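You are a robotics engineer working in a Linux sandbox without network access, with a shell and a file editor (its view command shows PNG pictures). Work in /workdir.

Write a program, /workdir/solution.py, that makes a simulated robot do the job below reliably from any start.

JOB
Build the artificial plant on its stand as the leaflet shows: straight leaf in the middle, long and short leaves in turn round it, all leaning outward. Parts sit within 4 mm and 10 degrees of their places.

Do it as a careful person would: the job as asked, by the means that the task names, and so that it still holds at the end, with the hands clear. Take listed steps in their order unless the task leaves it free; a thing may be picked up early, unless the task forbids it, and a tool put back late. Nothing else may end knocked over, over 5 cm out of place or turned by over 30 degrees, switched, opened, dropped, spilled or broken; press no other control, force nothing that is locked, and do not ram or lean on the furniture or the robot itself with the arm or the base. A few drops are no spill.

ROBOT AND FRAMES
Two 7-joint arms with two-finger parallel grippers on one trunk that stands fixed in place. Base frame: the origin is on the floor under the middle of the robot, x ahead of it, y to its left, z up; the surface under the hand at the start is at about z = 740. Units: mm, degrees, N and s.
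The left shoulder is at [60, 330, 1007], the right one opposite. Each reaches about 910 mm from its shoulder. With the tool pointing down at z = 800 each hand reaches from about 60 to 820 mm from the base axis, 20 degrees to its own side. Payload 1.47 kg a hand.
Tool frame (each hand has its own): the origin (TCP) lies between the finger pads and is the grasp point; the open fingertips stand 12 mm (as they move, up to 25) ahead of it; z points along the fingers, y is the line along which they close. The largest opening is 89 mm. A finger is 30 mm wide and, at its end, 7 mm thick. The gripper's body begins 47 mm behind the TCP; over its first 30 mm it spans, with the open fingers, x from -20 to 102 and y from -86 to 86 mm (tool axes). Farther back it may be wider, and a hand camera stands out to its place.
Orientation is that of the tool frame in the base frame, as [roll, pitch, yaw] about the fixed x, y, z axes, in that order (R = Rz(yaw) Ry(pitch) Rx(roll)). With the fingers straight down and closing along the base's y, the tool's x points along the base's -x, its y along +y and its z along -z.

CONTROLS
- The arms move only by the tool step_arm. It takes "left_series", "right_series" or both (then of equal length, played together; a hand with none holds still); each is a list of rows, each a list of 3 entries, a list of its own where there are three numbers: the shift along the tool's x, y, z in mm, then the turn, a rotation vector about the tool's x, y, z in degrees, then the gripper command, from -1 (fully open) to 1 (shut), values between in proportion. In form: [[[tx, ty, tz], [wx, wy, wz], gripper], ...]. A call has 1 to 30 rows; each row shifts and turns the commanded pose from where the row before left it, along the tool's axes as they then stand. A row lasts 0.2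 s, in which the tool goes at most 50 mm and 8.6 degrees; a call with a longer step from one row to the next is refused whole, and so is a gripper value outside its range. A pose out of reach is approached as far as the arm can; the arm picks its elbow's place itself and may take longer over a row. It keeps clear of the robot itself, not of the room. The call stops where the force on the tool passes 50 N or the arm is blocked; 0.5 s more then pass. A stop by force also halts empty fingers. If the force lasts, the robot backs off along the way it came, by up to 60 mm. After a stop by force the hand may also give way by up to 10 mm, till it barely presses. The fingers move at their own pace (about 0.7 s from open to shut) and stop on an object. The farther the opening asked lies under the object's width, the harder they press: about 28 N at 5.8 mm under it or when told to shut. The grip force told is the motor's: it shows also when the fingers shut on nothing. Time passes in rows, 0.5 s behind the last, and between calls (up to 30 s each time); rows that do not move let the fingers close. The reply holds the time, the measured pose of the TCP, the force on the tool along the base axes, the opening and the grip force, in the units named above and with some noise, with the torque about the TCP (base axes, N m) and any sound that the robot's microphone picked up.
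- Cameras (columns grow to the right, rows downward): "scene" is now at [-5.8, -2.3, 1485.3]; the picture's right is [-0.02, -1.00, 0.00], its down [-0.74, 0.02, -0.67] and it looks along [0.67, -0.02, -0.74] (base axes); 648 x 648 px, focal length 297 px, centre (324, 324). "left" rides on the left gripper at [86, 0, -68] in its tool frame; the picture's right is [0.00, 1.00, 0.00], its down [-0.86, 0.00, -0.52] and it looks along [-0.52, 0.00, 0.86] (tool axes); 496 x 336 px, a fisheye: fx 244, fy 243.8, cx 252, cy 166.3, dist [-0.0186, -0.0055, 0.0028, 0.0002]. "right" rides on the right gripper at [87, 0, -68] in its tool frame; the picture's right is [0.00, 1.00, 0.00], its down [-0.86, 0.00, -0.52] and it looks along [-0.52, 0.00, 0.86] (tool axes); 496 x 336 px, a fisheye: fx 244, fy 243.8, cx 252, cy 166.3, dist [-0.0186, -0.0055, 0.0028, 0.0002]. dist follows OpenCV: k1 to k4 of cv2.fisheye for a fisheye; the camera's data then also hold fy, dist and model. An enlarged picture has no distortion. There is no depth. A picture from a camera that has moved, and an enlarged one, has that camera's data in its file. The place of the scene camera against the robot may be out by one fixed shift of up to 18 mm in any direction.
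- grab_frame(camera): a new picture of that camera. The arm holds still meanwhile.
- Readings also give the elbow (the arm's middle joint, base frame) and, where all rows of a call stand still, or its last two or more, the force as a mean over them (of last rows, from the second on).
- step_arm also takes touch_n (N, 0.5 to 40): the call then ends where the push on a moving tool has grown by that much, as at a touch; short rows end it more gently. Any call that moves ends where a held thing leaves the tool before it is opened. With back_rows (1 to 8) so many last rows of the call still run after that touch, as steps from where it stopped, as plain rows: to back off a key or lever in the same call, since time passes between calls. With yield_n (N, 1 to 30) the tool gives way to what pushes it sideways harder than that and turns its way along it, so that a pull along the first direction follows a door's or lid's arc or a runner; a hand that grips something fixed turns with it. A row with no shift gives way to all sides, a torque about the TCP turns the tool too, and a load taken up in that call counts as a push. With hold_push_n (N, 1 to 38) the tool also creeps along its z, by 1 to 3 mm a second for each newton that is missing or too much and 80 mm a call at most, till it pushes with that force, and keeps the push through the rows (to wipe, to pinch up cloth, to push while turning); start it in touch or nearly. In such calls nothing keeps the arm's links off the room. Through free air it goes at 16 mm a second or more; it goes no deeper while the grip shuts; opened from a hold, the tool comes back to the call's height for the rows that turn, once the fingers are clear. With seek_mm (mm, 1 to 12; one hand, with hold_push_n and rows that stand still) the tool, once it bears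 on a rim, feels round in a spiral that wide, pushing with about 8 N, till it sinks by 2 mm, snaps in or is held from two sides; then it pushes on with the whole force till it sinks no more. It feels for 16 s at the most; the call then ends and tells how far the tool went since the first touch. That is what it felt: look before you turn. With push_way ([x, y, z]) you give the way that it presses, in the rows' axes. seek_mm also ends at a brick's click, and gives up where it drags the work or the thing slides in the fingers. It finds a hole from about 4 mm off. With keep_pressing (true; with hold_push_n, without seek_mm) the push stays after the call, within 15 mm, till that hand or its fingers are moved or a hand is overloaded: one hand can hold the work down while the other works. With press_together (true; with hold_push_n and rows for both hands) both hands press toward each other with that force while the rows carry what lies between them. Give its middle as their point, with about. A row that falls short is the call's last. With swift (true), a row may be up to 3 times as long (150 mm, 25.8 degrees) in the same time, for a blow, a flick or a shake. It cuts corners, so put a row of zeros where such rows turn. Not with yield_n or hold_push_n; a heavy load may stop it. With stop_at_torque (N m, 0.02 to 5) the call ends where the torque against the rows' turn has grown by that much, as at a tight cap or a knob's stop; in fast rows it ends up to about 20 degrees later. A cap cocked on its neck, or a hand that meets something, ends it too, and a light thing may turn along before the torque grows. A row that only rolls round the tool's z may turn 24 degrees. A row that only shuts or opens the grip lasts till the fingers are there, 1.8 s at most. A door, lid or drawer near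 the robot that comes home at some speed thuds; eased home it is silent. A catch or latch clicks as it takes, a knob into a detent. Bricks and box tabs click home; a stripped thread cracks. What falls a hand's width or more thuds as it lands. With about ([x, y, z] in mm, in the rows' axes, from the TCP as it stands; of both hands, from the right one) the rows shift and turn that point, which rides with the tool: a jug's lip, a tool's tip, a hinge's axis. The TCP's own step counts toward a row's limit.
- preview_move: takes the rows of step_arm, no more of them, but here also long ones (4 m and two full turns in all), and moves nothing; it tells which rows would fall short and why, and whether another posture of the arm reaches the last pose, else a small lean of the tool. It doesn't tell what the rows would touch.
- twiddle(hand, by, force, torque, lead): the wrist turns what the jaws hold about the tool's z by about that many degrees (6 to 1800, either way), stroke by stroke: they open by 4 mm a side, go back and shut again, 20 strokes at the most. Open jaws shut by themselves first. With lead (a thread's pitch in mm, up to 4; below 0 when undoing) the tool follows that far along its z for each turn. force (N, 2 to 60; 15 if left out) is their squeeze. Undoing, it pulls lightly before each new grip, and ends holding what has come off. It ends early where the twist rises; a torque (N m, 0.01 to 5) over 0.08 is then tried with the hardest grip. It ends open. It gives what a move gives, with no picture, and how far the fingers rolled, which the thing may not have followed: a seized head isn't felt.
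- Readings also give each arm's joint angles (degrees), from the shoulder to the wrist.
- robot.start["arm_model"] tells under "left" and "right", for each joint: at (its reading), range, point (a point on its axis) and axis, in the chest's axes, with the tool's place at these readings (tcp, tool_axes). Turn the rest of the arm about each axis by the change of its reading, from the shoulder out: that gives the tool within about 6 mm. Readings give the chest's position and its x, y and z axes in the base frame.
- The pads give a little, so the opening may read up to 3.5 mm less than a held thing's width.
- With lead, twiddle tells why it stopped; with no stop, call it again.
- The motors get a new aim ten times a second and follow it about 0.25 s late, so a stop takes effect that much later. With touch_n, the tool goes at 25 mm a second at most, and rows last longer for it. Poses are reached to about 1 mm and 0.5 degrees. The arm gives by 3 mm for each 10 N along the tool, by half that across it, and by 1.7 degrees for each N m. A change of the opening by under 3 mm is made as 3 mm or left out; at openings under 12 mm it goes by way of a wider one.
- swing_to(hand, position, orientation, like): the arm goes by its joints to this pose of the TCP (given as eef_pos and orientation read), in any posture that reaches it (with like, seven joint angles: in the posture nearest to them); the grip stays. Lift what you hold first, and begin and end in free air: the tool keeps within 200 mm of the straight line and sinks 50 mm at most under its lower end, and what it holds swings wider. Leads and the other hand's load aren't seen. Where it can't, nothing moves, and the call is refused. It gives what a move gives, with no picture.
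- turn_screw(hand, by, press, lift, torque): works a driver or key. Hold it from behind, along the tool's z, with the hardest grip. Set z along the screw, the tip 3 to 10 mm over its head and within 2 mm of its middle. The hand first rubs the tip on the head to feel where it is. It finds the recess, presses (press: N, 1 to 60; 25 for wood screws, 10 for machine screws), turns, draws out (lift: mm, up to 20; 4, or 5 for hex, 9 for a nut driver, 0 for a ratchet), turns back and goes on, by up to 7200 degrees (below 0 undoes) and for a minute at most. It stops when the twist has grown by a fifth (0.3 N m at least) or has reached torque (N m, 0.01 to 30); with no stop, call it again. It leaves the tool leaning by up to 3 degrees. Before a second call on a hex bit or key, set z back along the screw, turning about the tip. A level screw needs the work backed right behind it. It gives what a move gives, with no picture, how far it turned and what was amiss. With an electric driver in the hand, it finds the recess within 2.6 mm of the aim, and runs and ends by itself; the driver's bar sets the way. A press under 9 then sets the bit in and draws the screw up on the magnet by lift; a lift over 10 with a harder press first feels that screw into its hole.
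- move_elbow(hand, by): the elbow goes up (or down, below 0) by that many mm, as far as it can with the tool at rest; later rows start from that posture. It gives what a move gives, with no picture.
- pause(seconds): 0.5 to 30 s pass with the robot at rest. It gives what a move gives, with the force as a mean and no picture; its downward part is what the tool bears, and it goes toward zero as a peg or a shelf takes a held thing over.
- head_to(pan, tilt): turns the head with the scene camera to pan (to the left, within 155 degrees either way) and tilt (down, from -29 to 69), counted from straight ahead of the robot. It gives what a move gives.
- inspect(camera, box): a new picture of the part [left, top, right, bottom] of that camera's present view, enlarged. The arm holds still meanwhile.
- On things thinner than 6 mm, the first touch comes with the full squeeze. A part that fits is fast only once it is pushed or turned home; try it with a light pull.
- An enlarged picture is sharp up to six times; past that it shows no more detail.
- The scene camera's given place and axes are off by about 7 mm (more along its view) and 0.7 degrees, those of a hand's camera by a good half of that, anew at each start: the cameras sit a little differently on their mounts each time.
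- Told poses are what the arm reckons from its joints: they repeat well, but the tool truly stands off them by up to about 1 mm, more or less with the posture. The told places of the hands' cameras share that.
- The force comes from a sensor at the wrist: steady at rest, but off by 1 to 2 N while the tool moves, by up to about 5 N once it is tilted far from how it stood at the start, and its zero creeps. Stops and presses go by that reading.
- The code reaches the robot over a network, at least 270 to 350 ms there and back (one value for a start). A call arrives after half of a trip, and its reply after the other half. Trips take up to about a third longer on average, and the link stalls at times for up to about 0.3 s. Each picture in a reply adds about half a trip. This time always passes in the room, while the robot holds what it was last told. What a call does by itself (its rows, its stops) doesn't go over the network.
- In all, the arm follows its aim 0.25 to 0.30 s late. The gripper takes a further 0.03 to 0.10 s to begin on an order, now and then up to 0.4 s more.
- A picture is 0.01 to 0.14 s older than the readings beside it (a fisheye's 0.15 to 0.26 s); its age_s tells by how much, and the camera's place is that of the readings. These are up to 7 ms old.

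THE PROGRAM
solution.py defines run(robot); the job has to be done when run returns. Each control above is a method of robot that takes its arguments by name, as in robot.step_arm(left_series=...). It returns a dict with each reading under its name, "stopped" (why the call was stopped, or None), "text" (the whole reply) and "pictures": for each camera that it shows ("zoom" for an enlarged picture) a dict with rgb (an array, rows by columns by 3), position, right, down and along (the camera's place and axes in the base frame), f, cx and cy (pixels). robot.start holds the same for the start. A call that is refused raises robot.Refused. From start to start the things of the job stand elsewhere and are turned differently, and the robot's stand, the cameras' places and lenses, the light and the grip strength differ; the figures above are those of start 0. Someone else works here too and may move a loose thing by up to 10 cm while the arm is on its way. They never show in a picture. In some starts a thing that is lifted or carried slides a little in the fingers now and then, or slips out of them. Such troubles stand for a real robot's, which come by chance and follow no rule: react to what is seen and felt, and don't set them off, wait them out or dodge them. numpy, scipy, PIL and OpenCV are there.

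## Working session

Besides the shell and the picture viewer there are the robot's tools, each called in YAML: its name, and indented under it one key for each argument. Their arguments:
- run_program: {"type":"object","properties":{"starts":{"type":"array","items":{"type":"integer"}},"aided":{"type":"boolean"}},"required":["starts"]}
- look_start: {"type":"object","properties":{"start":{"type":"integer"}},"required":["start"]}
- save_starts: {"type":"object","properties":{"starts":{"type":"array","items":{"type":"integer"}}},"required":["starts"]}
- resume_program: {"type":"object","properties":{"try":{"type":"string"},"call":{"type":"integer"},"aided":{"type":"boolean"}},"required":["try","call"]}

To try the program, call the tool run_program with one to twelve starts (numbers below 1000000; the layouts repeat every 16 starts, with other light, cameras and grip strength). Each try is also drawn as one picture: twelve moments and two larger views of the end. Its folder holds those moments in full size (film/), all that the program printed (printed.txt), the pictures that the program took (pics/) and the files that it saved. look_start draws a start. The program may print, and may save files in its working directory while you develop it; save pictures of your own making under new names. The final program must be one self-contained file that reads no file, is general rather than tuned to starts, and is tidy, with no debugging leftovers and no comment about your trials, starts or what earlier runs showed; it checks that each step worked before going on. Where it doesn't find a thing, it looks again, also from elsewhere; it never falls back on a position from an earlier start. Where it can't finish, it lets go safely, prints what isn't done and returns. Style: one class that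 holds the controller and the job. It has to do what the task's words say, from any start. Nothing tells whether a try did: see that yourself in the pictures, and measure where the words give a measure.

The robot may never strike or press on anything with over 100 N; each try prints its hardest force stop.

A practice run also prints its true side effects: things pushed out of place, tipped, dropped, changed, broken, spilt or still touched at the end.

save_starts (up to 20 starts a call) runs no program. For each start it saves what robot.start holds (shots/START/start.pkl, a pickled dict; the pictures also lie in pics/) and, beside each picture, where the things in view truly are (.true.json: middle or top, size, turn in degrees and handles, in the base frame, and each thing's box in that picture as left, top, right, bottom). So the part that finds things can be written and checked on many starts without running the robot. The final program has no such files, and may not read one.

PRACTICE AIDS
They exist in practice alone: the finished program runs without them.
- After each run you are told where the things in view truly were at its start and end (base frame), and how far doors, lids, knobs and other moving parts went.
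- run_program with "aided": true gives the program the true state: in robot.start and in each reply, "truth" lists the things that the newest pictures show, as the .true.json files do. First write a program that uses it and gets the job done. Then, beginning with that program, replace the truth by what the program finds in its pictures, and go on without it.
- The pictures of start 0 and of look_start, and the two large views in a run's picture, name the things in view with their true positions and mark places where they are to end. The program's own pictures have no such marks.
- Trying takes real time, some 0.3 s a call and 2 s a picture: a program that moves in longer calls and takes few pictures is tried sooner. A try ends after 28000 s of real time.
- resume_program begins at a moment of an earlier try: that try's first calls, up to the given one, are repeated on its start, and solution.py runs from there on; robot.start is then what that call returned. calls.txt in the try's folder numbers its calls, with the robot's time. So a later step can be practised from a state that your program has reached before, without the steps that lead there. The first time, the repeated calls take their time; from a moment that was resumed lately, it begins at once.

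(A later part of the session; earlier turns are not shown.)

```bash
cd /workdir; cat dev/p2_arm.py
```

```text
class Planter:
    """The controller of the two arms and their cameras, and the job."""

    def __init__(self, robot):
        self.robot = robot
        self.state = dict(robot.start)
        self.random = np.random.default_rng(0)
        self.arms = {hand: self.arm_model(hand) for hand in SIDE}
        self.aim = {hand: self.tool(hand) for hand in SIDE}
        self.opening = {hand: OPEN for hand in SIDE}
        self.mount = {hand: np.eye(4) for hand in SIDE}
        self.white = {hand: self.table_colour(self.state["pictures"][hand]["rgb"]) for hand in SIDE}
        self.rest = {hand: self.plan(hand, facing([330, 500 * side, 1150], -Z, X)[None, None])[0][0, 0] for hand, side in SIDE.items()}
        self.things, self.batches, self.ungripped = {}, [], []
        self.floor, self.inset, self.site = TABLE + 270, None, None
        self.caution, self.attempts = 0.0, 0

    # Kinematics

    def arm_model(self, hand):
        model, chest = self.state["arm_model"][hand], np.array(self.state["chest position"])
        axes = unit(model["axis"])
        return SimpleNamespace(at=np.radians(model["at"]), range=np.radians(model["range"]), axes=axes,
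                               points=model["point"] + chest, crosses=np.cross(np.eye(3), axes[:, None]),
                               tool=facing(model["tcp"] + chest, model["tool_axes"][2], model["tool_axes"][0]))

    def tool(self, hand):
        turn = Rotation.from_euler("xyz", self.state[hand + "_orientation"], degrees=True)
        return pose(self.state[hand + "_eef_pos"], turn.as_matrix())

    def joints(self, hand):
        return np.radians(self.state[hand + "_joint angles"])

    def links(self, hand, postures):
        """The tool's pose and each joint's point and axis, for each of these postures."""
        arm, T, points, axes = self.arms[hand], np.tile(np.eye(4), (len(postures), 1, 1)), [], []
        joint = T.copy()
        for point, axis, cross, angle in zip(arm.points, arm.axes, arm.crosses, (postures - arm.at).T[..., None, None]):
            points.append(T[:, :3, :3] @ point + T[:, :3, 3])
            axes.append(T[:, :3, :3] @ axis)
            joint[:, :3, :3] = np.eye(3) + np.sin(angle) * cross + (1 - np.cos(angle)) * (cross @ cross)
            joint[:, :3, 3] = point - joint[:, :3, :3] @ point
            T = T @ joint
        return T @ arm.tool, np.stack(points, 1), np.stack(axes, 1)

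    def solve(self, hand, goals, postures):
        """Elbow-up postures for these tool poses, from first guesses, and the strain of each (infinite: out of reach)."""
        q, miss, busy = np.array(postures), np.zeros(len(goals)), np.arange(len(goals))
        free = np.arange(7) != 2
        for _ in range(45):
            T, points, axes = self.links(hand, q[busy])
            error = np.hstack([(goals[busy] - T)[:, :3, 3] / 200, turn_of(goals[busy, :3, :3] @ T[:, :3, :3].swapaxes(1, 2))])
            J = np.concatenate([np.cross(axes, T[:, None, :3, 3] - points) / 200, axes], 2) * free[:, None]
            step = (J @ np.linalg.solve(J.swapaxes(1, 2) @ J + 0.002 * np.eye(6), error[..., None]))[..., 0]
            q[busy] += step * np.minimum(1, 0.4 / (abs(step).max(1, keepdims=True) + 1e-9))
            q[:, 3] = np.maximum(q[:, 3], 24 * DEG)
            miss[busy] = np.linalg.norm(error, axis=1) * 200
            busy = busy[miss[busy] > 0.2]
            if not len(busy):
                break
        q = (q + np.pi) % (2 * np.pi) - np.pi
        low, high = self.arms[hand].range.T
        low = np.maximum(low, np.radians([-120, -90, -180, 22, -150, 2, -180]))
        high = np.minimum(high, np.radians([120, 110, 180, 172, 150, 160, 180]))
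        margin = np.minimum(q - low, high - q)
        strain = 3 * np.exp(-abs(margin) / (15 * DEG)).sum(1) + 0.2 * abs(q[:, 4])
        return q, np.where((miss < 0.5) & (margin.min(1) > 4 * DEG), strain, np.inf)

    def plan(self, hand, tracks):
        """Postures along each track of tool poses, and each track's worst strain."""
        count = len(tracks)
        guesses = np.radians([[0, 0, 0, 100, roll, 70, 0] for roll in (0, 90, -90)]).repeat(count, 0)
        goals, arm = np.tile(tracks[:, 0], (3, 1, 1)), self.arms[hand]
        wrist = goals[:, :3, 3] - 247 * goals[:, :3, 2] - arm.points[0]
        guesses[:, 0] = np.arctan2(wrist[:, 1], wrist[:, 0]) * arm.axes[0, 2]
        q, strain = self.solve(hand, goals, guesses)
        best = strain.reshape(3, count).argmin(0) * count + np.arange(count)
        postures, strain = [q[best]], strain[best]
        for k in range(1, tracks.shape[1]):
            q, more = self.solve(hand, tracks[:, k], postures[-1])
            strain = np.where(abs(q - postures[-1]).max(1) < 70 * DEG, np.maximum(strain, more), np.inf)
            postures.append(q)
        return np.stack(postures, 1), strain

    # Clearance

    def cloud(self, name):
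        return apply(self.things[name].T, self.things[name].shape.cloud)

    def hand_balls(self, hand):
        """The hand and what it holds, in the tool frame."""
        loads = [as_balls(apply(thing.hold, thing.shape.cloud[::7]), 2) for thing in self.things.values() if thing.hand == hand]
        return np.vstack([gripper(self.opening[hand]), *loads])

    def arm_balls(self, hand, postures):
        _, points, axes = self.links(hand, postures)
        shoulder, upper, elbow, wrist = (points[:, k] for k in (1, 2, 3, 5))
        bend = wrist + axes[:, 4] * ((elbow - wrist) * axes[:, 4]).sum(1, keepdims=True)
        middles = [shoulder + 0.75 * (upper - shoulder), elbow]
        middles += [bend + k * (wrist - bend) for k in np.linspace(0.1, 1, 6)]
        middles += [wrist + 52 * axes[:, 5], wrist + 55 * axes[:, 5] + 60 * axes[:, 4]]
        return as_balls(np.stack(middles, 1), np.array([75, 110, 100, 88, 76, 68, 62, 62, 52, 45]))

    def body(self, hand, posture=None):
        """The whole arm as balls, in its present posture or in the one given."""
        postures = np.array([self.joints(hand) if posture is None else posture])
        tool = self.tool(hand) if posture is None else self.links(hand, postures)[0][0]
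        return np.vstack([carried(tool, gripper(self.opening[hand])), self.arm_balls(hand, postures)[0]])

    def room(self, hand, skip=(), other=None, table=True):
        """A function that gives each set of balls its least gap to the things, the table and the rest of the robot."""
        clouds = [self.cloud(name) for name, thing in self.things.items() if name not in skip and thing.hand != hand]
        tree = cKDTree(np.vstack(clouds + [np.zeros((1, 3))]))
        bases = [as_balls(arm.points[0] - grid([0], [0], [0, 100, 200]), 70) for arm in self.arms.values()]
        robot = np.vstack([self.body(OTHER[hand]) if other is None else other, MAST, *bases])

        def gap(balls):
            middles = balls[..., :3].reshape(-1, 3)
            near = np.minimum(tree.query(middles, distance_upper_bound=150)[0], (cdist(middles, robot[:, :3]) - robot[:, 3]).min(1))
            if table:
                near = np.minimum(near, middles[:, 2] - np.where(abs(middles[:, 1]) > 720, TABLE + 280, self.floor))
            return (near.reshape(balls.shape[:-1]) - balls[..., 3]).min(-1)
        return gap

    def posture_gap(self, hand, postures, gap):
        tools = self.links(hand, postures)[0]
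        return np.minimum(gap(carried(tools, self.hand_balls(hand))), gap(self.arm_balls(hand, postures)))

    # Motion

    def note(self, reply):
        self.state.update(reply)
        for thing in self.things.values():
            if thing.hand:
                thing.T = self.tool(thing.hand) @ thing.hold
        return reply["stopped"]

    def follow(self, hand, poses, stride=35.0, **options):
        """Leads the tool through these poses; tells whether it got to the last."""
        way = [self.aim[hand]]
        for goal in poses:
            distance, angle = apart(way[-1], goal)
            count = int(max(distance / stride, angle / (8 * DEG))) + 1
            way.extend(between(way[-1], goal, np.arange(1, count + 1) / count))
        steps = [inverse(now) @ then for now, then in zip(way, way[1:])]
        rows = [[step[:3, 3].tolist(), np.degrees(turn_of(step)).tolist(), 1 - 2 * self.opening[hand] / OPEN] for step in steps]
        for first in range(0, len(rows), 30):
            if self.note(self.robot.step_arm(**{hand + "_series": rows[first:first + 30]}, **options)):
                break
        tool = self.tool(hand)
        nearest = min(way, key=lambda T: apart(T, tool)[0]) if self.state["stopped"] else way[-1]
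        self.aim[hand] = between(nearest, tool, [0.3 if close(nearest, tool, 2.5, 1) else 1])[0]
        return not self.state["stopped"] and close(tool, way[-1], 5, 3)

    def move(self, hand, goal, stride=35.0, **options):
        return self.follow(hand, [goal], stride, **options)

    def jaws(self, hand, opening):
        """Sets the opening and tells the width reached."""
        self.opening[hand] = opening
        self.note(self.robot.step_arm(**{hand + "_series": [[[0, 0, 0], [0, 0, 0], 1 - 2 * opening / OPEN]]}))
        return self.state[hand + "_grip_width"]

    def route(self, hand, goal):
        """The corners of a way through joint space to this posture, with as much room as can be had."""
        start, gap = self.joints(hand), self.room(hand)
        upright = any(thing.hand == hand and thing.kind in TARGETS for thing in self.things.values())
        noise = (self.random.normal(size=(120, 7)) - [0, 0.8, 0, 0.3, 0, 0, 0]) * self.random.uniform(0.1, 1.2, (120, 1))
        noise *= np.radians([22, 18, 0, 18, 0, 0, 25] if upright else [22, 18, 0, 18, 15, 12, 25])
        noise[:, 5] -= noise[:, 1] + noise[:, 3]
        nodes = start + np.clip(self.random.uniform(-0.4, 1.4, (120, 1)), 0, 1) * (goal - start) + noise
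        low, high = np.radians([[-115, -85, -90, 35, -145, 12, -170], [115, 100, 90, 165, 145, 150, 170]])
        nodes = np.vstack([start, goal, np.clip(nodes, low, high)])
        gaps, checked = self.posture_gap(hand, nodes, gap), {}
        weights = np.array([1, 1, 0.5, 0.8, 0.5, 0.5, 0.3])
        for margin in (45, 20, 8):
            needs = np.minimum(margin, gaps - 3)
            usable = (gaps > margin) | (np.arange(len(nodes)) < 2)
            lengths = (cdist(nodes * weights, nodes * weights) + 0.15) * np.outer(usable, usable)
            for _ in range(60):
                way, before = [1], dijkstra(lengths, indices=0, return_predecessors=True)[1]
                while way[0] > 0:
                    way.insert(0, before[way[0]])
                if way[0] < 0:
                    break
                for a, b in zip(way, way[1:]):
                    if (a, b) not in checked:
                        checked[a, b] = self.posture_gap(hand, self.sweep(nodes[a], nodes[b], 1.2 * DEG), gap)
                    steps = np.arange(len(checked[a, b]))
                    if (checked[a, b] < np.minimum(margin, np.minimum(needs[a] + 2 * steps, needs[b] + 2 * steps[::-1]))).any():
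                        lengths[a] *= 1.15
                        lengths[:, b] *= 1.15
                        lengths[a, b] = 0
                        break
                else:
                    return nodes[way[1:]]
        return None

    @staticmethod
    def sweep(start, end, stride):
        return np.linspace(start, end, int(abs(end - start).max() / stride) + 2)

    def travel(self, hand, posture, goal=None):
        """Takes the arm round everything known to this posture, and the tool to its exact pose if one is given."""
        for _ in range(2):
            corners = self.route(hand, posture)
            if corners is None:
                continue
            for corner in corners:
                poses = self.links(hand, self.sweep(self.joints(hand), corner, 6 * DEG))[0][1:]
                if not self.follow(hand, poses) and self.state["stopped"]:
                    return False
                if abs(self.joints(hand) - corner).max() > 40 * DEG or apart(self.tool(hand), poses[-1])[0] > 10:
                    if not self.swing(hand, corner):
                        break
            else:
                return goal is None or self.move(hand, goal)
        return False

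    def swing(self, hand, posture):
        T = self.links(hand, posture[None])[0][0]
        angles = np.degrees([np.arctan2(T[2, 1], T[2, 2]), -np.arcsin(T[2, 0]), yaw_of(T)])
        try:
            self.note(self.robot.swing_to(hand=hand, position=T[:3, 3].tolist(), orientation=angles.tolist(),
                                          like=np.degrees(posture).tolist()))
        except self.robot.Refused:
            return False
        self.aim[hand] = self.tool(hand)
        return not self.state["stopped"]

    def reach(self, hand, goal):
        postures, strain = self.plan(hand, goal[None, None])
        return np.isfinite(strain[0]) and self.travel(hand, postures[0, 0])

    def park(self, hand):
        return close(self.tool(hand), self.links(hand, self.rest[hand][None])[0][0], 20, 10) or self.travel(hand, self.rest[hand])
```

```bash
cd /workdir; cat dev/p3_eye.py
```

```text
    # Pictures

    @staticmethod
    def table_colour(rgb):
        light = np.log(cv2.blur(rgb.astype(np.float32), (5, 5)) + 12).reshape(-1, 3)
        light = light[light.sum(1) > np.percentile(light.sum(1), 65)]
        return np.median(light - light.mean(1, keepdims=True), 0)

    def snap(self, hand, box, skip=()):
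        """An enlarged picture as maps of colours, with how near the robot and the things not skipped come in it."""
        shot = self.robot.inspect(camera=hand, box=[int(edge) for edge in box])["pictures"]["zoom"]
        light = np.log(cv2.GaussianBlur(shot["rgb"].astype(np.float32), (0, 0), 0.7) + 12) - self.white[hand]
        tint = light @ np.float32([-1.5, 2.5, -1])
        green, red = np.clip((tint - 0.1) / 0.45, 0, 1), np.clip(-tint / 0.3, 0, 1)
        warmth = light[..., 0] - light[..., 2]
        dark = -light.mean(2) / 0.6
        maps = {"green": green, "red": red, "dark": dark, "grey": dark - 2.5 * red,
                "wood": np.clip((warmth - 0.3) / 0.25, 0, 1) * (red < 0.5) * (green < 0.5)}
        told = facing(shot["position"], shot["along"], shot["right"])
        view = SimpleNamespace(hand=hand, told=told, camera=told @ self.mount[hand], maps=maps, focal=shot["f"],
                               centre=np.array([shot["cx"], shot["cy"]]) - 0.5, size=light.shape[:2])
        view.robot = np.vstack([self.body(OTHER[hand]), carried(self.tool(hand), gripper(self.state[hand + "_grip_width"])[:-len(HAND)])])
        return self.shade(view, skip)

    def shade(self, view, names):
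        """Notes in a view how near the robot and all but the named things come, and blots out the green of those things."""
        others = {name: thing for name, thing in self.things.items() if name not in names}
        solid = [as_balls(self.cloud(name), 2.5 if thing.kind in BLADES else 5) for name, thing in others.items()]
        green = [as_balls(apply(thing.T, thing.shape.green), 2.2) for thing in others.values() if thing.kind in (*BLADES, "disc")]
        view.depth = np.full(view.size, 1e4, np.float32)
        for balls, share in ((np.vstack([view.robot, *solid]), 1), (np.vstack([np.zeros((0, 4)), *green]), 0)):
            pixels, depths = self.project(view, balls[:, :3])
            radii = balls[:, 3] * view.focal / np.maximum(depths, 1)
            inside = (depths > 25) & (abs(pixels - view.size[0] / 2).max(1) < view.size[0] / 2 + radii)
            for k in sorted(np.flatnonzero(inside), key=lambda k: -depths[k]):
                cv2.circle(view.depth, (int(pixels[k, 0]), int(pixels[k, 1])), int(radii[k] + 1), float(share * depths[k]), -1)
        return view

    @staticmethod
    def project(view, points):
        back = inverse(view.camera).astype(points.dtype)
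        local = (points.reshape(-1, 3) @ back[:3, :3].T + back[:3, 3]).reshape(points.shape)
        return local[..., :2] * (view.focal / np.maximum(local[..., 2:], 1)) + view.centre.astype(points.dtype), local[..., 2]

    def sample(self, view, colour, points):
        """The colour's value at a table of points; not a number where they are hidden or outside the picture."""
        pixels, depths = self.project(view, points)
        pixels = pixels.astype(np.float32)
        values = cv2.remap(view.maps[colour], pixels, None, cv2.INTER_LINEAR, borderValue=np.nan)
        values[depths > cv2.remap(view.depth, pixels, None, cv2.INTER_NEAREST) + 12] = np.nan
        return values

    def blend(self, views, colour, points, least=1):
        """The colour's mean over the views that show each point, if there are enough of them."""
        values = np.array([self.sample(view, colour, points) for view in views])
        seen = np.isfinite(values).sum(0)
        return np.where(seen >= least, np.nansum(values, 0) / np.maximum(seen, 1), np.nan).astype(np.float32)

    def peek(self, hand, point, radius, skip=()):
        """A picture of a point's surroundings from where the hand is."""
        local = apply(inverse(self.tool(hand) @ CAMERA), point)
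        distance = np.linalg.norm(local)
        middle = np.array([252, 166]) + 242 * np.arccos(local[2] / distance) * unit(local[:2])
        half = max(244 * np.arctan(radius / distance), 30)
        middle = np.clip(middle, 30, [466, 306])
        return self.snap(hand, np.clip(np.r_[middle - half, middle + half], 0, [496, 336, 496, 336]), skip)

    def look(self, hand, point, radius, skip=(), ways=(-Z,), distance=270.0, earlier=(), roll=None):
        """Takes the hand's camera to where it sees the point well, nearly along one of the ways and not as earlier."""
        ways, count = unit(ways), 240
        rays = unit(ways[self.random.integers(len(ways), size=count)]
                    + self.random.normal(size=(count, 3)) * self.random.uniform(0, 0.6, (count, 1)))
        ranges = distance * self.random.uniform(1, 1.4, count)
        tools = np.array([facing(point - ray * far, ray, heading(self.random.uniform(0, 7)))
                          for ray, far in zip(rays, ranges)]) @ pose(turn=-10 * DEG * X) @ inverse(CAMERA)
        postures, cost = self.plan(hand, tools[:, None])
        postures = postures[:, 0]
        sight = self.room(hand, skip, table=False)(as_balls(point - rays[:, None] * np.arange(22, distance, 10)[:, None], 0))
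        cost += 0.3 * abs(postures - self.joints(hand)).max(1) * (roll is None) + ranges / distance
        cost += 3 * np.arccos(np.minimum((rays @ ways.T).max(1), 1)) + np.maximum(16 - sight, 0) / 4
        if roll is not None:
            cost += abs(postures[:, 6] - roll)
        for view in earlier:
            cost += 4 * np.exp((rays @ unit(point - view.camera[:3, 3]) - 1) / 0.1)
        cost[(self.posture_gap(hand, postures, self.room(hand)) < 22) | (rays[:, 2] > -0.35)] = np.inf
        for k in np.argsort(cost)[:4]:
            if np.isfinite(cost[k]) and self.travel(hand, postures[k]):
                return [self.peek(hand, point, radius, skip)]
        return []

    def look_round(self, point, radius, skip=(), ways=STEEP, count=2, distance=270.0, hand=None):
        """Pictures of a point's surroundings from several sides, by this hand or else by the nearer one."""
        views = []
        if hand is None:
            hand = nearer_hand(point)
            self.park(OTHER[hand])
        for _ in range(count):
            views += self.look(hand, point, radius, skip, ways, distance, views)
        return views

    def look_at_plant(self):
        return self.look_round(apply(self.things["disc"].T, 70 * Z), 140, list(self.things), OBLIQUE, 3, 300)

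    # Fitting shapes to pictures

    @staticmethod
    def outline(view, edges):
        """The points of a shape's outline in a view, and the outward direction at each."""
        rays = edges[:, 0] - view.camera[:3, 3]
        first, second = np.einsum("nij,nj->in", edges[:, 1:], rays)
        on = first * second < 0
        return edges[on, 0], unit(edges[on, 1] * abs(second[on, None]) + edges[on, 2] * abs(first[on, None]))

    def borders(self, view, colour, edges, span):
        """Where the colour ends near each outline point that shows: point, direction, offset, contrast, span searched."""
        points, ways = self.outline(view, edges)
        span = np.hypot(span, 3.5 * np.linalg.norm(edges[0, 0] - view.camera[:3, 3]) / view.focal)
        steps = np.linspace(-span, span, 17)
        values = self.sample(view, colour, points[:, None] + ways[:, None] * steps[:, None])
        shown = np.isfinite(values[:, 6:11]).all(1)
        falls = np.nan_to_num(values[shown, :-2] - values[shown, 2:])
        beside = abs(np.arange(15) - np.argmax(falls * (1 - 0.5 * (steps[1:-1] / span) ** 2), 1)[:, None])
        weights = np.maximum(falls, 0) ** 2 * (beside <= 2)
        offsets = weights @ steps[1:-1] / (weights.sum(1) + 1e-9)
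        contrast = np.clip((falls * (beside <= 3)).sum(1) / 1.6, 0, 1)
        return np.column_stack([points[shown], ways[shown], offsets, contrast, np.full(len(offsets), span)])

    def fit(self, shape, T, views, spans, slack, frame=None):
        """The pose near T at which the shape's outline lies on the pictures' borders, and how much of it does."""
        for span in spans:
            edges, axes = placed(T, shape.edges), pose(T[:3, 3]) if frame is None else frame
            found = np.vstack([self.borders(view, shape.colour, edges, span) for view in views])
            points, ways = apply(inverse(axes), found[:, :3]), found[:, 3:6] @ axes[:3, :3]
            offsets, contrast, searched = found[:, 6:].T
            J = np.hstack([ways, np.cross(points, ways)]) * slack / searched[:, None]
            offsets, change = offsets / searched, np.zeros(6)
            for _ in range(3):
                weights = contrast ** 2 / (1 + (5 * (offsets - J @ change)) ** 2)
                change = np.linalg.solve(J.T @ (J * weights[:, None]) + np.eye(6) / 4, J.T @ (weights * offsets))
            T = moved(T, axes, change * slack)
        return T, (contrast * np.exp(-(3 * offsets) ** 2)).sum() / (len(offsets) + 15)

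    def scan(self, kind, T, views, span):
        """The level shift and turn of an upright thing at which its outline has the most contrast."""
        shape, found = SHAPES[kind], []
        shifts = grid(*[np.arange(-span, span + 1, 2)] * 2, [0]).astype(np.float32)[:, None]
        for angle in np.arange(-0.5, 0.5, 1 / 20) * SYMMETRY[kind] if kind in SYMMETRY else [0]:
            turned, total = T @ pose(turn=angle * Z), 0
            for view in views:
                points, ways = (part[::len(part) // 100 + 1] for part in self.outline(view, placed(turned, shape.edges)))
                inner, outer = (self.sample(view, shape.colour, shifts + np.float32(points + ways * k)) for k in (-1.5, 1.5))
                total = total + np.nansum(np.minimum(inner - outer, 0.8), 1)
            found.append((total.max(), shifted(turned, shifts[total.argmax(), 0])))
        return max(found, key=lambda each: each[0])[1]

    def showing(self, views, point, most=5):
        """The views that show the point's surroundings, the nearest first."""
        probes = point + circle(25, 0, 6)[None]
        views = [view for view in views if np.isfinite(self.sample(view, "dark", probes)).mean() > 0.6]
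        return sorted(views, key=lambda view: np.linalg.norm(view.camera[:3, 3] - point))[:most]

    # Finding things

    def enter(self, name, kind, T, shape=None):
        self.things[name] = SimpleNamespace(kind=kind, shape=shape or SHAPES[kind], T=T, hand=None, hold=None, done=False)
        self.put(name, T)

    def find_table(self, views):
        """How far inside the table's edge each cell lies."""
        dark = self.blend(views, "dark", CELLS)
        bright = ndimage.binary_opening(dark < np.nanpercentile(dark, 40) + 1, iterations=2)
        labels = ndimage.label(bright & (self.blend(views, "green", CELLS) < 0.15))[0]
        top = labels == np.bincount(labels[labels > 0]).argmax()
        inside = cv2.fillConvexPoly(np.zeros(top.shape, np.uint8), cv2.convexHull(np.argwhere(top)[:, ::-1]), 1)
        self.inset = ndimage.distance_transform_edt(np.pad(inside, 1))[1:-1, 1:-1] * CELL

    def find_upright(self, kind, views, alone=False):
        """Looks all over the table for the stand, the pot, the weight or the disc; alone judges by single views."""
        height, rings = TARGETS[kind]
        radius, score, layers = np.hypot(*np.mgrid[-30:31, -30:31]) * CELL, 0, {}
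        for colour, inner, outer, weight in rings:
            if colour not in layers:
                layer = self.blend(views, colour, CELLS + np.float32(height * Z))
                layers[colour] = np.nan_to_num(layer, nan=np.nanmedian(layer))
            ring = np.float32((radius >= inner) & (radius <= outer))
            score = score + weight * cv2.filter2D(layers[colour], -1, ring / ring.sum())
        peaks = (score == ndimage.maximum_filter(score, 15)) & (self.inset > 42)
        found = [(None, 0)]
        guesses = [pose(cell + (kind == "disc") * DISC_HEIGHT * Z) for cell in CELLS[peaks][np.argsort(-score[peaks])[:20]]]
        if kind in SEATS and kind == self.remaining()[0]:
            guesses.append(self.seats(kind)[0])
        for T in guesses:
            near = self.showing(views, T[:3, 3] + (kind != "disc") * height * Z, 1 if alone else 4)
            if near:
                found.append(self.fit(SHAPES[kind], self.scan(kind, T, near, 14 if alone else 6), near, [3, 1, 1], FLAT))
        T, match = max(found, key=lambda each: each[1])
        self.log(kind, [round(f[1], 2) for f in found[1:]])
        if match > 0.25:
            self.enter(kind, kind, T)

    def find_leaflet(self, views):
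        places, found = CELLS[len(CELLS) // 2::2, ::2], []
        for angle in np.arange(-24, 25, 4) * DEG:
            T = pose(turn=angle * Z)
            score = sum(cv2.blur(np.nan_to_num(self.blend(views, colour, places + np.float32(apply(T, board(across, up))))), (2, 2))
                        for colour, across, up in PRINT)
            found.append((score.max(), shifted(T, places.reshape(-1, 3)[score.argmax()])))
        match, T = max(found, key=lambda each: each[0])
        self.log("leaflet", match)
        if match > 0.35 * len(PRINT):
            self.enter("leaflet", "leaflet", T)

    def find_racks(self, views):
        wood = ndimage.binary_opening(self.blend(views, "wood", CELLS + np.float32(RACK_HEIGHT * Z)) > 0.6, iterations=2)
        labels, count = ndimage.label(ndimage.binary_closing(wood, np.ones((13, 13))) & (self.inset > 0))
        for label in range(1, count + 1):
            if (labels == label).sum() * CELL ** 2 > 3000:
                middle, size, angle = cv2.minAreaRect(CELLS[labels == label][:, :2].copy())
                rack = rack_shape(max(175 if max(size) < 200 else 230, max(size) - 8), max(60, min(size) - 8))
                T = pose([*middle, TABLE], (angle + 90 * (size[0] < size[1])) * DEG * Z)
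                T, match = self.fit(rack, T, views, [5, 3, 2, 2], FLAT)
                self.log("rack", np.round(size), T[:3, 3], yaw_of(T) / DEG, match)
                self.enter(f"rack {label}", "rack", T, rack)

    def green_space(self, views):
        """The points of space that are green in nearly every view that shows them."""
        cells, points = CELLS[self.inset > 0], []
        for height in np.arange(4, 215, 4):
            layer = (cells + np.float32(height * Z))[:len(cells) // 100 * 100].reshape(-1, 100, 3)
            points.append(layer[self.blend(views, "green", layer, 2) > 0.68])
        points = self.random.permutation(np.vstack(points).astype(float))[:30000]
        for name, thing in self.things.items():
            if thing.kind == "disc" or thing.kind == "leaflet" or thing.done:
                points = points[cKDTree(self.cloud(name)).query(points)[0] > (6 if thing.kind == "disc" else 16)]
        return points

    def streak(self, points):
        """Which of the points lie along the best straight run of them, low ones counting most."""
        worth = np.exp((TABLE - points[:, 2]) / 40) + 0.1
        ends = points[self.random.choice(len(points), (2, 4000), p=worth / worth.sum())]
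        ends = ends[:, abs(np.linalg.norm(ends[1] - ends[0], axis=1) - 90) < 60][:, :250]
        best = np.linalg.norm(points - points[0], axis=1) < 20
        for start, end in zip(*ends):
            relative = points - (start + end) / 2
            along = relative @ unit(end - start)
            near = ((relative ** 2).sum(1) - along ** 2 < 14 ** 2) & (abs(along) < 130)
            if worth @ near > worth @ best:
                runs = ndimage.label(np.histogram(along[near], 26, (-130, 130))[0])[0]
                run = runs[np.clip((along + 130) // 10, 0, 25).astype(int)]
                near &= run == np.bincount(run[near]).argmax()
                best = near if worth @ near > worth @ best else best
        return best

    def best_fit(self, guesses, views, slack=FREE, frame=None):
        """The kind, pose and match of the guess that fits best."""
        fits = [(kind, T, 0) for kind, T in guesses]
        for spans, keep in (([12, 8, 5], 10), ([5, 4, 3, 2], 3), ([2, 1.5, 1.5, 1.5], 1)):
            fits = [(kind, *self.fit(SHAPES[kind], T, views, spans, slack, frame)) for kind, T, _ in fits]
            fits = [(kind, T, match - max(TABLE - 3 - apply(T, SHAPES[kind].cloud)[:, 2].min(), 0) / 40) for kind, T, match in fits]
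            fits = sorted(fits, key=lambda each: -each[2])[:keep]
        return fits[0]

    def fit_near(self, kind, T, views, slack, frame):
        """The pose and match of a part, fitted from T and from poses scattered round it."""
        guesses = [(kind, moved(T, frame, change)) for change in self.random.normal(size=(12, 6)) * slack / 2.5]
        T, match = self.fit(SHAPES[kind], T, views, [4, 3, 2, 1.5, 1.5], slack, frame)
        _, other, rival = self.best_fit(guesses, views, slack, frame)
        return (other, rival) if rival > 1.1 * match else (T, match)

    @staticmethod
    def leaf_guesses(middle, axis, shifts):
        """Leaves of all kinds along an axis through this middle, both ways round and in several turns about it."""
        for kind in BLADES:
            chord = facing(midrib(kind, 0.42)[:3, 3], midrib(kind, 1)[:3, 3] + PEG * Z, X)
            for way, roll, shift in grid([1, -1], np.arange(0, 360, 60) * DEG, shifts):
                yield kind, facing(middle, way * axis, np.cross(axis, Z + 0.2 * X)) @ pose(shift * Z, roll * Z) @ inverse(chord)

    def enter_leaf(self, kind, T, views):
        """Notes a leaf, and gives a function that rids points of those that it accounts for in these views."""
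        name = next(name for name in (f"{kind} leaf {k}" for k in (1, 2, 3)) if name not in self.things)
        self.enter(name, kind, T)
        rays = [(view.camera[:3, 3], cKDTree(unit(self.cloud(name) - view.camera[:3, 3]))) for view in views]
        return lambda points: points[np.mean([tree.query(unit(points - eye))[0] < 0.012 for eye, tree in rays], 0) < 0.45]

    def find_planted(self, views):
        """Tries the free places of the plant for the leaves that are missing."""
        for kind in BLADES:
            if views and kind in self.missing():
                views = [self.shade(view, ()) for view in views]
                fits = [self.fit_near(kind, seat, views, STANDING, seat) for seat in self.seats(kind)]
                T, match = max(fits, key=lambda each: each[1])
                self.log("planted", kind, [(m, (inverse(S) @ F)[2, 3], apart(S, F)[1] / DEG) for S, (F, m) in zip(self.seats(kind), fits)])
                if match > 0.25:
                    self.enter_leaf(kind, T, views)

    def find_leaves(self, views, earlier):
        """Explains the green in the views by leaves: the plain ones first, then others by closer looks, then the rest."""
        points = self.green_space([self.shade(view, ()) for view in views])
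        for least, looks, shifts in ((0.54, 0, 1), (0.54, 2, 3), (0.45, 0, 3), (0.33, 0, 3)):
            untried = points
            for _ in range(6 if looks else 12):
                if len(untried) < 30 or not set(BLADES) & set(self.missing()):
                    break
                run = self.streak(untried)
                middle = untried[run].mean(0)
                axis = np.linalg.svd(untried[run] - middle, full_matrices=False)[2][0]
                if looks and run.sum() > 60:
                    views = views + self.look_round(middle, 130, (), STEEP, looks, 330)
                near = self.showing([self.shade(view, ()) for view in self.showing(views, middle, 6)], middle, 5)
                guesses = [*self.leaf_guesses(middle, axis, [0, -35, 35][:shifts]),
                           *[(leaf.kind, leaf.T) for leaf in earlier if np.linalg.norm(apply(leaf.T, 60 * Z) - middle) < 80]]
                kind, T, match = self.best_fit(guesses, near) if near else (None, None, 0)
                self.log("leaf", least, looks, len(untried), run.sum(), middle.round(), axis.round(2), len(near), kind, round(match, 2))
                if match > least and kind in self.missing():
                    points, untried = map(self.enter_leaf(kind, T, near), (points, untried))
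                else:
                    untried = untried[~run]

    def named(self, kind):
        return [name for name, thing in self.things.items() if thing.kind == kind]

    # Calibration of the hands' cameras

    def disc_marks(self, view, T):
        """Where the six slots of a disc near T show in a view, or None."""
        T = self.fit(SHAPES["disc"], self.scan("disc", T, [view], 16), [view], [3, 2], FLAT)[0]
        T, match = self.fit(SHAPES["disc"], T, [view], [2, 1, 0.5, 0.5], FREE / 3)
        return self.project(view, apply(T, circle(SLOT_RADIUS, 0, 6)))[0] if match > 0.35 else None

    def adjust(self, batches):
        """The cameras' places on their mounts, and the disc's in each batch of views, that agree best; and the misfit."""
        def errors(x):
            mounts, rows = {hand: pose(x[k:k + 3], x[k + 3:k + 6]) for hand, k in zip(SIDE, (0, 6))}, []
            for (T, views), change in zip(batches, x[12:].reshape(-1, 6)):
                slots = apply(T @ pose(change[:3], change[3:]), circle(SLOT_RADIUS, 0, 6))
                for view in views:
                    view.camera = view.told @ mounts[view.hand]
                    pixels, depths = self.project(view, slots)
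                    error = (pixels - view.marks) * depths[:, None] / view.focal
                    rows += [error.mean(0) / 0.6, (error - error.mean(0)).ravel() / 0.15]
            return np.concatenate(rows + [x / scale])
        scale = np.concatenate([[4, 4, 4, 0.01, 0.01, 0.01]] * 2 + [[50, 50, 2, 0.02, 0.02, 1]] * len(batches))
        x = least_squares(errors, 0 * scale, x_scale=scale).x
        last = errors(x)[:-len(x)].reshape(-1, 14)[-len(batches[-1][1]):]
        mounts = {hand: pose(x[k:k + 3], x[k + 3:k + 6]) for hand, k in zip(SIDE, (0, 6))}
        return mounts, batches[-1][0] @ pose(x[-6:-3], x[-3:]), 0.6 * np.sqrt(np.mean(last[:, :2] ** 2))
```

```bash
cd /workdir; sed -n 1,345p dev/p4_job.py
```

```text
    def calibrate(self, distance):
        """Looks at the disc from several sides with both hands, and takes the cameras' places and the disc's from that."""
        disc, views = self.things["disc"], []
        for hand in SIDE:
            self.park(OTHER[hand])
            own = []
            for roll in np.radians([-130, -45, 45, 130]):
                own += self.look(hand, disc.T[:3, 3], 76, ["disc"], distance=distance, earlier=own, roll=roll)
            views += own
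        for view in views:
            view.marks = self.disc_marks(view, disc.T)
        views = [view for view in views if view.marks is not None]
        self.require(all(sum(view.hand == hand for view in views) > 2 for hand in SIDE), "the disc is not where it was seen")
        mounts, T, misfit = self.adjust(self.batches + [(disc.T, views)])
        self.log("calibrate", len(views), misfit, T[:3, 3], T[:3, 2] / DEG, [(m[:3, 3], turn_of(m) / DEG) for m in mounts.values()])
        self.require(misfit < 1.1, "the views of the disc disagree")
        self.mount, disc.T = mounts, T
        for view in views:
            del view.maps, view.depth
        self.batches.append((T, views))

    # The survey

    def survey(self, spread):
        """Pictures the table from above, and finds anew everything that is not yet built in."""
        views, loose = [], [name for name, thing in self.things.items() if not thing.done]
        for hand in SIDE:
            self.park(hand)
        for hand in SIDE:
            self.park(OTHER[hand])
            for x, y, z, slant in STATIONS:
                place = np.array([x, y * SIDE[hand], z]) + spread * self.random.uniform(-1, 1, 3) * [1, 1, 0.4]
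                if self.reach(hand, facing(place, [slant, 0, -1], -Y) @ inverse(CAMERA)):
                    views += [self.snap(hand, tile, loose) for tile in TILES]
        self.require(len(views) > 6, "the table could not be surveyed")
        self.floor = TABLE + 215
        forgotten = [self.things.pop(name) for name in loose if name != "leaflet"]
        if self.inset is None:
            self.find_table(views)
        self.find_leaflet(views)
        if not self.batches:
            self.find_upright("disc", views, alone=True)
            self.require("disc" in self.things, "the disc was not found")
            self.calibrate(330)
            del self.things["disc"]
            for view in views:
                view.camera = view.told @ self.mount[view.hand]
            self.find_leaflet(views)
        for kind in TARGETS:
            if kind not in self.things:
                self.find_upright(kind, views)
        self.find_racks(views)
        if self.remaining()[0] in BLADES:
            sides = self.look_at_plant()
            self.find_planted(sides)
            views += sides
        self.find_leaves(views, [thing for thing in forgotten if thing.kind in BLADES])
        self.floor = TABLE

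    def missing(self):
        return [kind for kind in dict.fromkeys(STEPS) if len(self.named(kind)) < STEPS.count(kind)]

    def remaining(self):
        steps = list(STEPS)
        for thing in self.things.values():
            if thing.done:
                steps.remove(thing.kind)
        return steps

    def undo(self, kind):
        """Notes that the parts of this kind, and all that come after them, are no longer known to sit right."""
        for thing in self.things.values():
            thing.done &= thing.kind not in STEPS[STEPS.index(kind):]

    def middle(self, name):
        """The middle of a thing and the radius of a ball round it."""
        cloud = self.cloud(name)
        middle = (cloud.min(0) + cloud.max(0)) / 2
        return middle, np.linalg.norm(cloud - middle, axis=1).max()

    def refit(self, name, views, slack=FREE, frame=None):
        """Fits a part anew to these views, and tells whether it is there."""
        if not views:
            return False
        thing, views = self.things[name], [self.shade(view, [name]) for view in views]
        if frame is None:
            frame = self.tool(thing.hand) if thing.hand else pose(self.middle(name)[0])
        T, match = self.fit_near(thing.kind, thing.T, views, slack, frame)
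        self.log("refit", name, len(views), round(match, 2), (T - thing.T)[:3, 3], apart(T, thing.T)[1] / DEG)
        if match > 0.22:
            self.put(name, T)
        return match > 0.22

    def put(self, name, T):
        """Notes where a thing is."""
        thing = self.things[name]
        thing.T = shifted(T, max(TABLE - apply(T, thing.shape.cloud)[:, 2].min(), 0) * Z)
        if thing.hand:
            thing.hold = inverse(self.tool(thing.hand)) @ thing.T

    def over_plant(self, name):
        return np.hypot(*(self.things[name].T[:3, 3] - self.site)[:2]) < SITE_RADIUS

    def examine(self, name):
        """Looks at a part closely, and notes where it is and whether it sits in its place."""
        there = self.examine_leaf(name) if self.things[name].kind in BLADES else self.examine_upright(name)
        self.require(there, f"the {name} is not where it was thought to be")
        self.things[name].done = self.seated(name)

    def examine_leaf(self, name):
        leaf, (middle, radius) = self.things[name], self.middle(name)
        in_plant = self.remaining()[0] in BLADES and self.over_plant(name)
        faces = [side * leaf.T[:3, 1] - 0.8 * Z for side in (1, -1)]
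        views = self.look_round(middle, radius + (20 if in_plant else 50), [name], faces if in_plant else STEEP)
        if not views:
            return False
        for key in self.named("rack"):
            rack = self.things[key]
            T, match = self.fit(rack.shape, rack.T, [self.shade(view, [key]) for view in views], [8, 5, 3, 2], FLAT / 5)
            self.log("rack again", match, (T - rack.T)[:3, 3], apart(T, rack.T)[1] / DEG)
            rack.T = T if match > 0.3 else rack.T
        del self.things[name]
        if in_plant:
            self.find_planted(views)
        self.find_leaves(views, [leaf])
        if name not in self.things:
            return False
        T = self.things[name].T
        if T[2, 2] > 0.9 and abs(T[2, 3] - TABLE - RACK_HEIGHT) < 6:
            T[2, 3] = TABLE + RACK_HEIGHT
            self.refit(name, views, FREE / 5 * [1, 1, 0, 1, 1, 1], pose(T[:3, 3]))
        return True

    def examine_upright(self, name):
        thing, (middle, radius) = self.things[name], self.middle(name)
        raised = thing.T[2, 3] > TABLE + 35
        if raised and name == "pot":
            views = self.look_round(middle - 20 * Z, radius + 30, [name, "stand"], OBLIQUE, 3)
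            self.refit("stand", views, FLAT / 5)
        else:
            views = self.look_round(middle, radius + 15, [name])
        if views and not raised:
            thing.T = self.scan(name, thing.T, views, 14)
        there = self.refit(name, views, FREE / 2 if raised else FLAT)
        if there and name in SEATS and self.seated(name, 6):
            thing.T = self.seats(name)[0]
            if name == "disc":
                self.calibrate(220)
            else:
                self.refit(name, views, FLAT / 5 * [1, 1, 0, 0, 0, 0])
        return there

    # The places of the parts

    def choose_site(self):
        """Where to build: near the front of the table, where both hands reach from above and little is in the way."""
        cells = CELLS[::2, ::2][self.inset[::2, ::2] > 100]
        cost = np.hypot(cells[:, 0] - 350, 2 * cells[:, 1]) / 50
        for name, thing in self.things.items():
            if name != "stand":
                distances = cKDTree(self.cloud(name)[:, :2]).query(cells[:, :2])[0]
                cost += (distances < SITE_RADIUS + 6) * (1.5 if thing.kind in STEPS else 100)
        return cells[np.argmin(cost)].astype(float)

    def seats(self, kind):
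        """The poses that are right for a part of this kind and not yet taken."""
        if kind in BLADES:
            taken = [thing.T for thing in self.things.values() if thing.done and thing.kind == kind]
            return np.array([T for T in self.things["disc"].T @ leaf_seats(kind) if all(apart(T, leaf)[0] > 15 for leaf in taken)])
        yaw = yaw_of(self.things["stand"].T)
        if kind == "stand":
            return np.array([pose(self.site, (yaw + turn) * Z) for turn in np.radians([0, -20, 20])])
        base, height, _ = SEATS[kind]
        turns = np.radians(np.arange(0, 360, 60 if kind == "disc" else 15))
        return np.array([pose(self.things[base].T[:3, 3] + height * Z, (yaw + turn) * Z) for turn in turns])

    def seated(self, name, play=None):
        """Whether a part sits in a place that is right for it, on all that belongs under it."""
        thing, due = self.things[name], self.remaining()[0]
        if thing.kind != due and not (thing.kind in BLADES and due in BLADES):
            return False
        play = play or {"stand": 15, "pot": min(2 + 0.2 * self.attempts, 3.5)}.get(name, 4)
        height = 5 if thing.kind in BLADES else 3
        return any(np.hypot(*(T - thing.T)[:2, 3]) < play and abs(T - thing.T)[2, 3] < height and apart(T, thing.T)[1] < 10 * DEG
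                   for T in self.seats(thing.kind))

    # Taking and putting

    @staticmethod
    def require(condition, trouble):
        if not condition:
            raise Trouble(trouble)

    def grasp_options(self, name):
        """The ways to take a thing, in groups: the spot that is gripped, tool poses, costs, openings before the grip."""
        thing = self.things[name]
        if thing.kind in TARGETS:
            poses, costs = upright_grasps(thing.kind)
            return [("top", thing.T @ poses, costs, np.full(len(poses), GRIPS[thing.kind][0]))]
        poses, costs, ends, twisting = COLLAR_GRASPS
        in_slot = thing.T[2, 2] > 0.9
        upward = 0 if in_slot else np.arctan2(thing.T[2, 1], thing.T[2, 0])
        poses = pose(turn=(upward - ROLL_STEP * round(upward / ROLL_STEP)) * Z) @ poses
        usable = ((thing.T @ poses)[:, 2, 2] < -0.4) & ~(twisting & in_slot)
        poses, costs, ends = poses[usable], costs[usable], ends[usable]
        blade = cKDTree(thing.shape.cloud[thing.shape.cloud[:, 2] > 36])
        balls = carried(poses, gripper(18)[gripper(18)[:, 3] > 8])
        clear = (blade.query(balls[..., :3])[0] - balls[..., 3]).min(1) > 2
        poses, openings = poses[clear], GRIPS[thing.kind][0] + (ends[clear] - 12) / 2
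        costs = costs[clear] + 4 * (self.hands_gap(thing.kind, poses).max(1) < 18)
        options = [("tip", thing.T @ blade_grasps(thing.kind), np.zeros(2), np.full(2, 26)),
                   ("collar", thing.T @ poses, costs, openings), ("collar", thing.T @ poses, costs + 1.5, openings - 8)]
        if abs(thing.T[2, 2]) < 0.6 and self.attempts % 3 < 2:
            poses, costs, openings = edge_grasps(thing.kind, thing.T)
            options.append(("edges", poses, costs + self.random.random(len(costs)), openings))
        return options

    @staticmethod
    def hands_gap(kind, grasps):
        """The gap between a hand at each of these grasps on a leaf and the other hand at each grasp on its blade."""
        first, gaps = carried(grasps, gripper(34)[gripper(34)[:, 3] > 6]), []
        for second in carried(blade_grasps(kind), gripper(26)):
            distances = cdist(first[..., :3].reshape(-1, 3), second[:, :3]) - second[:, 3]
            gaps.append((distances.min(1).reshape(first.shape[:2]) - first[..., 3]).min(1))
        return np.column_stack(gaps)

    def choose_grasp(self, name):
        """The best way to take a thing, with its cost, or None."""
        best = None
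        for (spot, poses, costs, openings), hand in product(self.grasp_options(name), SIDE):
            other = self.body(OTHER[hand], self.rest[OTHER[hand]])
            gap, cost = self.room(hand, [name], other, table=False), np.full(len(poses), np.inf)
            hopeful = costs < (best.cost if best else np.inf)
            for opening in np.unique(openings[hopeful]):
                some = np.flatnonzero(hopeful & (openings == opening))
                some = some[underside(carried(poses[some], gripper(opening))) > TABLE + 0.8]
                gaps = np.min([gap(carried(poses[some] @ pose(-back * Z), gripper(opening))) for back in (0, 20, 60)], 0)
                cost[some] = np.where(gaps > self.caution, costs[some] + 3 * np.exp(-gaps / 3), np.inf)
            some = np.flatnonzero(cost < (best.cost if best else np.inf))
            if not len(some):
                continue
            tracks = np.stack([poses[some], poses[some] @ pose(-60 * Z), shifted(poses[some], 45 * Z)], 1)
            postures, strain = self.plan(hand, tracks)
            strain[self.room(hand, (), other)(self.arm_balls(hand, postures[:, 0])) < 10] = np.inf
            k = np.argmin(strain + cost[some])
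            if strain[k] + cost[some[k]] < (best.cost if best else np.inf):
                best = SimpleNamespace(hand=hand, spot=spot, cost=strain[k] + cost[some[k]], opening=openings[some[k]],
                                       posture=postures[k, 1], pose=inverse(self.things[name].T) @ poses[some[k]])
        return best

    def holds(self, hand):
        return self.state[hand + "_grip_width"] > 0.8 and self.opening[hand] == 0

    def take(self, name, grasp):
        thing, hand = self.things[name], grasp.hand
        planned = thing.T
        self.log("grasp", name, hand, grasp.cost, grasp.spot, grasp.opening, (thing.T @ grasp.pose)[:3, 2], np.degrees(grasp.posture))
        self.park(OTHER[hand])
        self.jaws(hand, grasp.opening)
        self.require(self.travel(hand, grasp.posture), f"the way to the {name} is blocked")
        there = self.refit(name, [self.peek(hand, *self.middle(name), [name])], FLAT / 10)
        self.require(there and close(thing.T, planned, 6, 6), f"the {name} has moved")
        goal = thing.T @ grasp.pose
        if self.move(hand, goal @ pose(-35 * Z), 4, touch_n=5):
            self.move(hand, goal, 2.5, touch_n=4)
        if not close(self.tool(hand), goal, 3.5, 3):
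            self.caution = min(self.caution + 3, 9)
            raise Trouble(f"the fingers met something on their way to the {name}")
        over_table = underside(carried(self.tool(hand), gripper(grasp.opening))) - TABLE
        if over_table < 4.5 and thing.kind in BLADES and not self.state["stopped"]:
            self.move(hand, shifted(self.tool(hand), -(over_table + 1.5) * Z), 0.6, touch_n=2.5)
        width = self.jaws(hand, 0)
        self.require(GRIPS[thing.kind][1] < width < GRIPS[thing.kind][2], f"the fingers missed the {name}")
        thing.hand, thing.hold = hand, inverse(self.tool(hand)) @ thing.T
        self.move(hand, shifted(goal, 45 * Z), 12)
        self.require(self.holds(hand), f"the {name} slipped out")
        self.caution = 0.0

    def bring(self, name, goals, height, skip=()):
        """Carries a held thing to this height over the best of these poses, and tells which that is."""
        hand = self.things[name].hand
        tools = goals @ inverse(self.things[name].hold)
        postures, cost = self.plan(hand, np.stack([shifted(tools, height * Z), tools, tools @ pose(-55 * Z)], 1))
        gaps = np.minimum(self.room(hand, table=False)(carried(tools, gripper(self.state[hand + "_grip_width"] + 14))),
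                          self.room(hand, skip, table=False)(carried(tools, self.hand_balls(hand))))
        cost += np.where(gaps > 1, 2 * np.exp(-abs(gaps) / 25), np.inf) + 0.5 * abs(postures[:, 0] - self.joints(hand)).max(1)
        k = np.argmin(cost)
        self.require(np.isfinite(cost[k]), f"the {name} cannot be put down from this grip")
        self.require(self.travel(hand, postures[k, 0]) and self.holds(hand), f"the {name} was not brought to its place")
        return goals[k]

    def lower(self, name, goal):
        """Lowers a held thing to a pose till it bears on something, and tells how far above that pose it stopped."""
        thing = self.things[name]
        tool, height = goal @ inverse(thing.hold), (thing.T - goal)[2, 3]
        self.move(thing.hand, shifted(tool, height * Z))
        if self.move(thing.hand, shifted(tool, min(height, 8) * Z), 2.5, touch_n=4):
            self.move(thing.hand, shifted(tool, -5 * Z), 1.0, touch_n=4)
        self.require(self.holds(thing.hand), f"the {name} slipped out")
        self.log("above", (thing.T - goal)[2, 3])
        return (thing.T - goal)[2, 3]

    def let_go(self, hand, back=60.0, wider=16.0):
        if not self.opening[hand]:
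            self.jaws(hand, self.state[hand + "_grip_width"] + wider)
        for thing in self.things.values():
            thing.hand = None if thing.hand == hand else thing.hand
        self.move(hand, self.tool(hand) @ pose(-back * Z), 15)

    def set_aside(self, name):
        """Lays a held thing down on a free part of the table, away from the plant."""
        thing, cells, goals = self.things[name], CELLS[self.inset > 125], []
        others = cKDTree(np.vstack([self.cloud(other) for other in self.things if other != name])[:, :2])
        cells = cells[(np.linalg.norm(cells - self.site, axis=1) > 220) & (cells[:, 0] < 680) & (cells[:, 1] * SIDE[thing.hand] > -200)]
        cells = cells[others.query(cells[:, :2])[0] > 45]
        for cell in self.random.permutation(cells)[:800]:
            T = pose(turn=self.random.uniform(0, 7) * Z)
            if thing.kind in BLADES:
                T = T @ pose(turn=self.random.normal(size=3) * [0.6, 0.6, 0]) @ pose(turn=np.pi * X) @ thing.hold
            cloud = apply(T, thing.shape.cloud)
            lowest = min(cloud[:, 2].min(), underside(carried(T @ inverse(thing.hold), gripper(36))) - 1)
            shift = cell - [*cloud.mean(0)[:2], lowest]
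            space = others.query((cloud[::5] + shift)[:, :2], distance_upper_bound=60)[0].min()
            if space > 15:
                goals.append((cloud[:, 2].max() - lowest - min(space, 60) / 2, shifted(T, shift)))
        self.require(goals, f"there is no free place for the {name}")
        goals.sort(key=lambda each: each[0])
        self.lower(name, self.bring(name, np.array([T for _, T in goals[:100]]), 45))
        self.let_go(thing.hand)

    def awkwardness(self, poses, obstacles):
        """How hard a leaf would be to grip, and to push on, at each of these poses."""
        collars, axes = poses[:, :3, 3], poses[:, :3, 2]
        rays = (collars - np.array([arm.points[0] for arm in self.arms.values()])[:, None]) * [1, 1, 0]
        beyond = (np.linalg.norm(rays, axis=2) - 715 - 85 * (unit(rays) * axes).sum(2) ** 2).min(0)
        far = np.linalg.norm(rays + 50 * axes * [1, 1, 0], axis=2).min(0) - 820
        space = np.min([tree.query(collars, distance_upper_bound=60)[0] for tree in obstacles.values()], 0)
        tried = sum(np.exp(-np.linalg.norm((poses - T)[:, :3] @ [0, 0, 30, 1], axis=1) / 15) for T in self.ungripped)
        return np.maximum(beyond, 0) / 15 + np.maximum(far, 0) / 5 + np.maximum(60 - space, 0) / 6 + 3 * tried

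    def sliding(self, name, starts, ways, on_blade, gyration, cone):
        """A leaf's poses after each 10 mm of a fingertip's strokes; points of the table's plane are complex numbers."""
        thing = self.things[name]
        centre = apply(thing.T, midrib(thing.kind, 0.2)[:3, 3])
```

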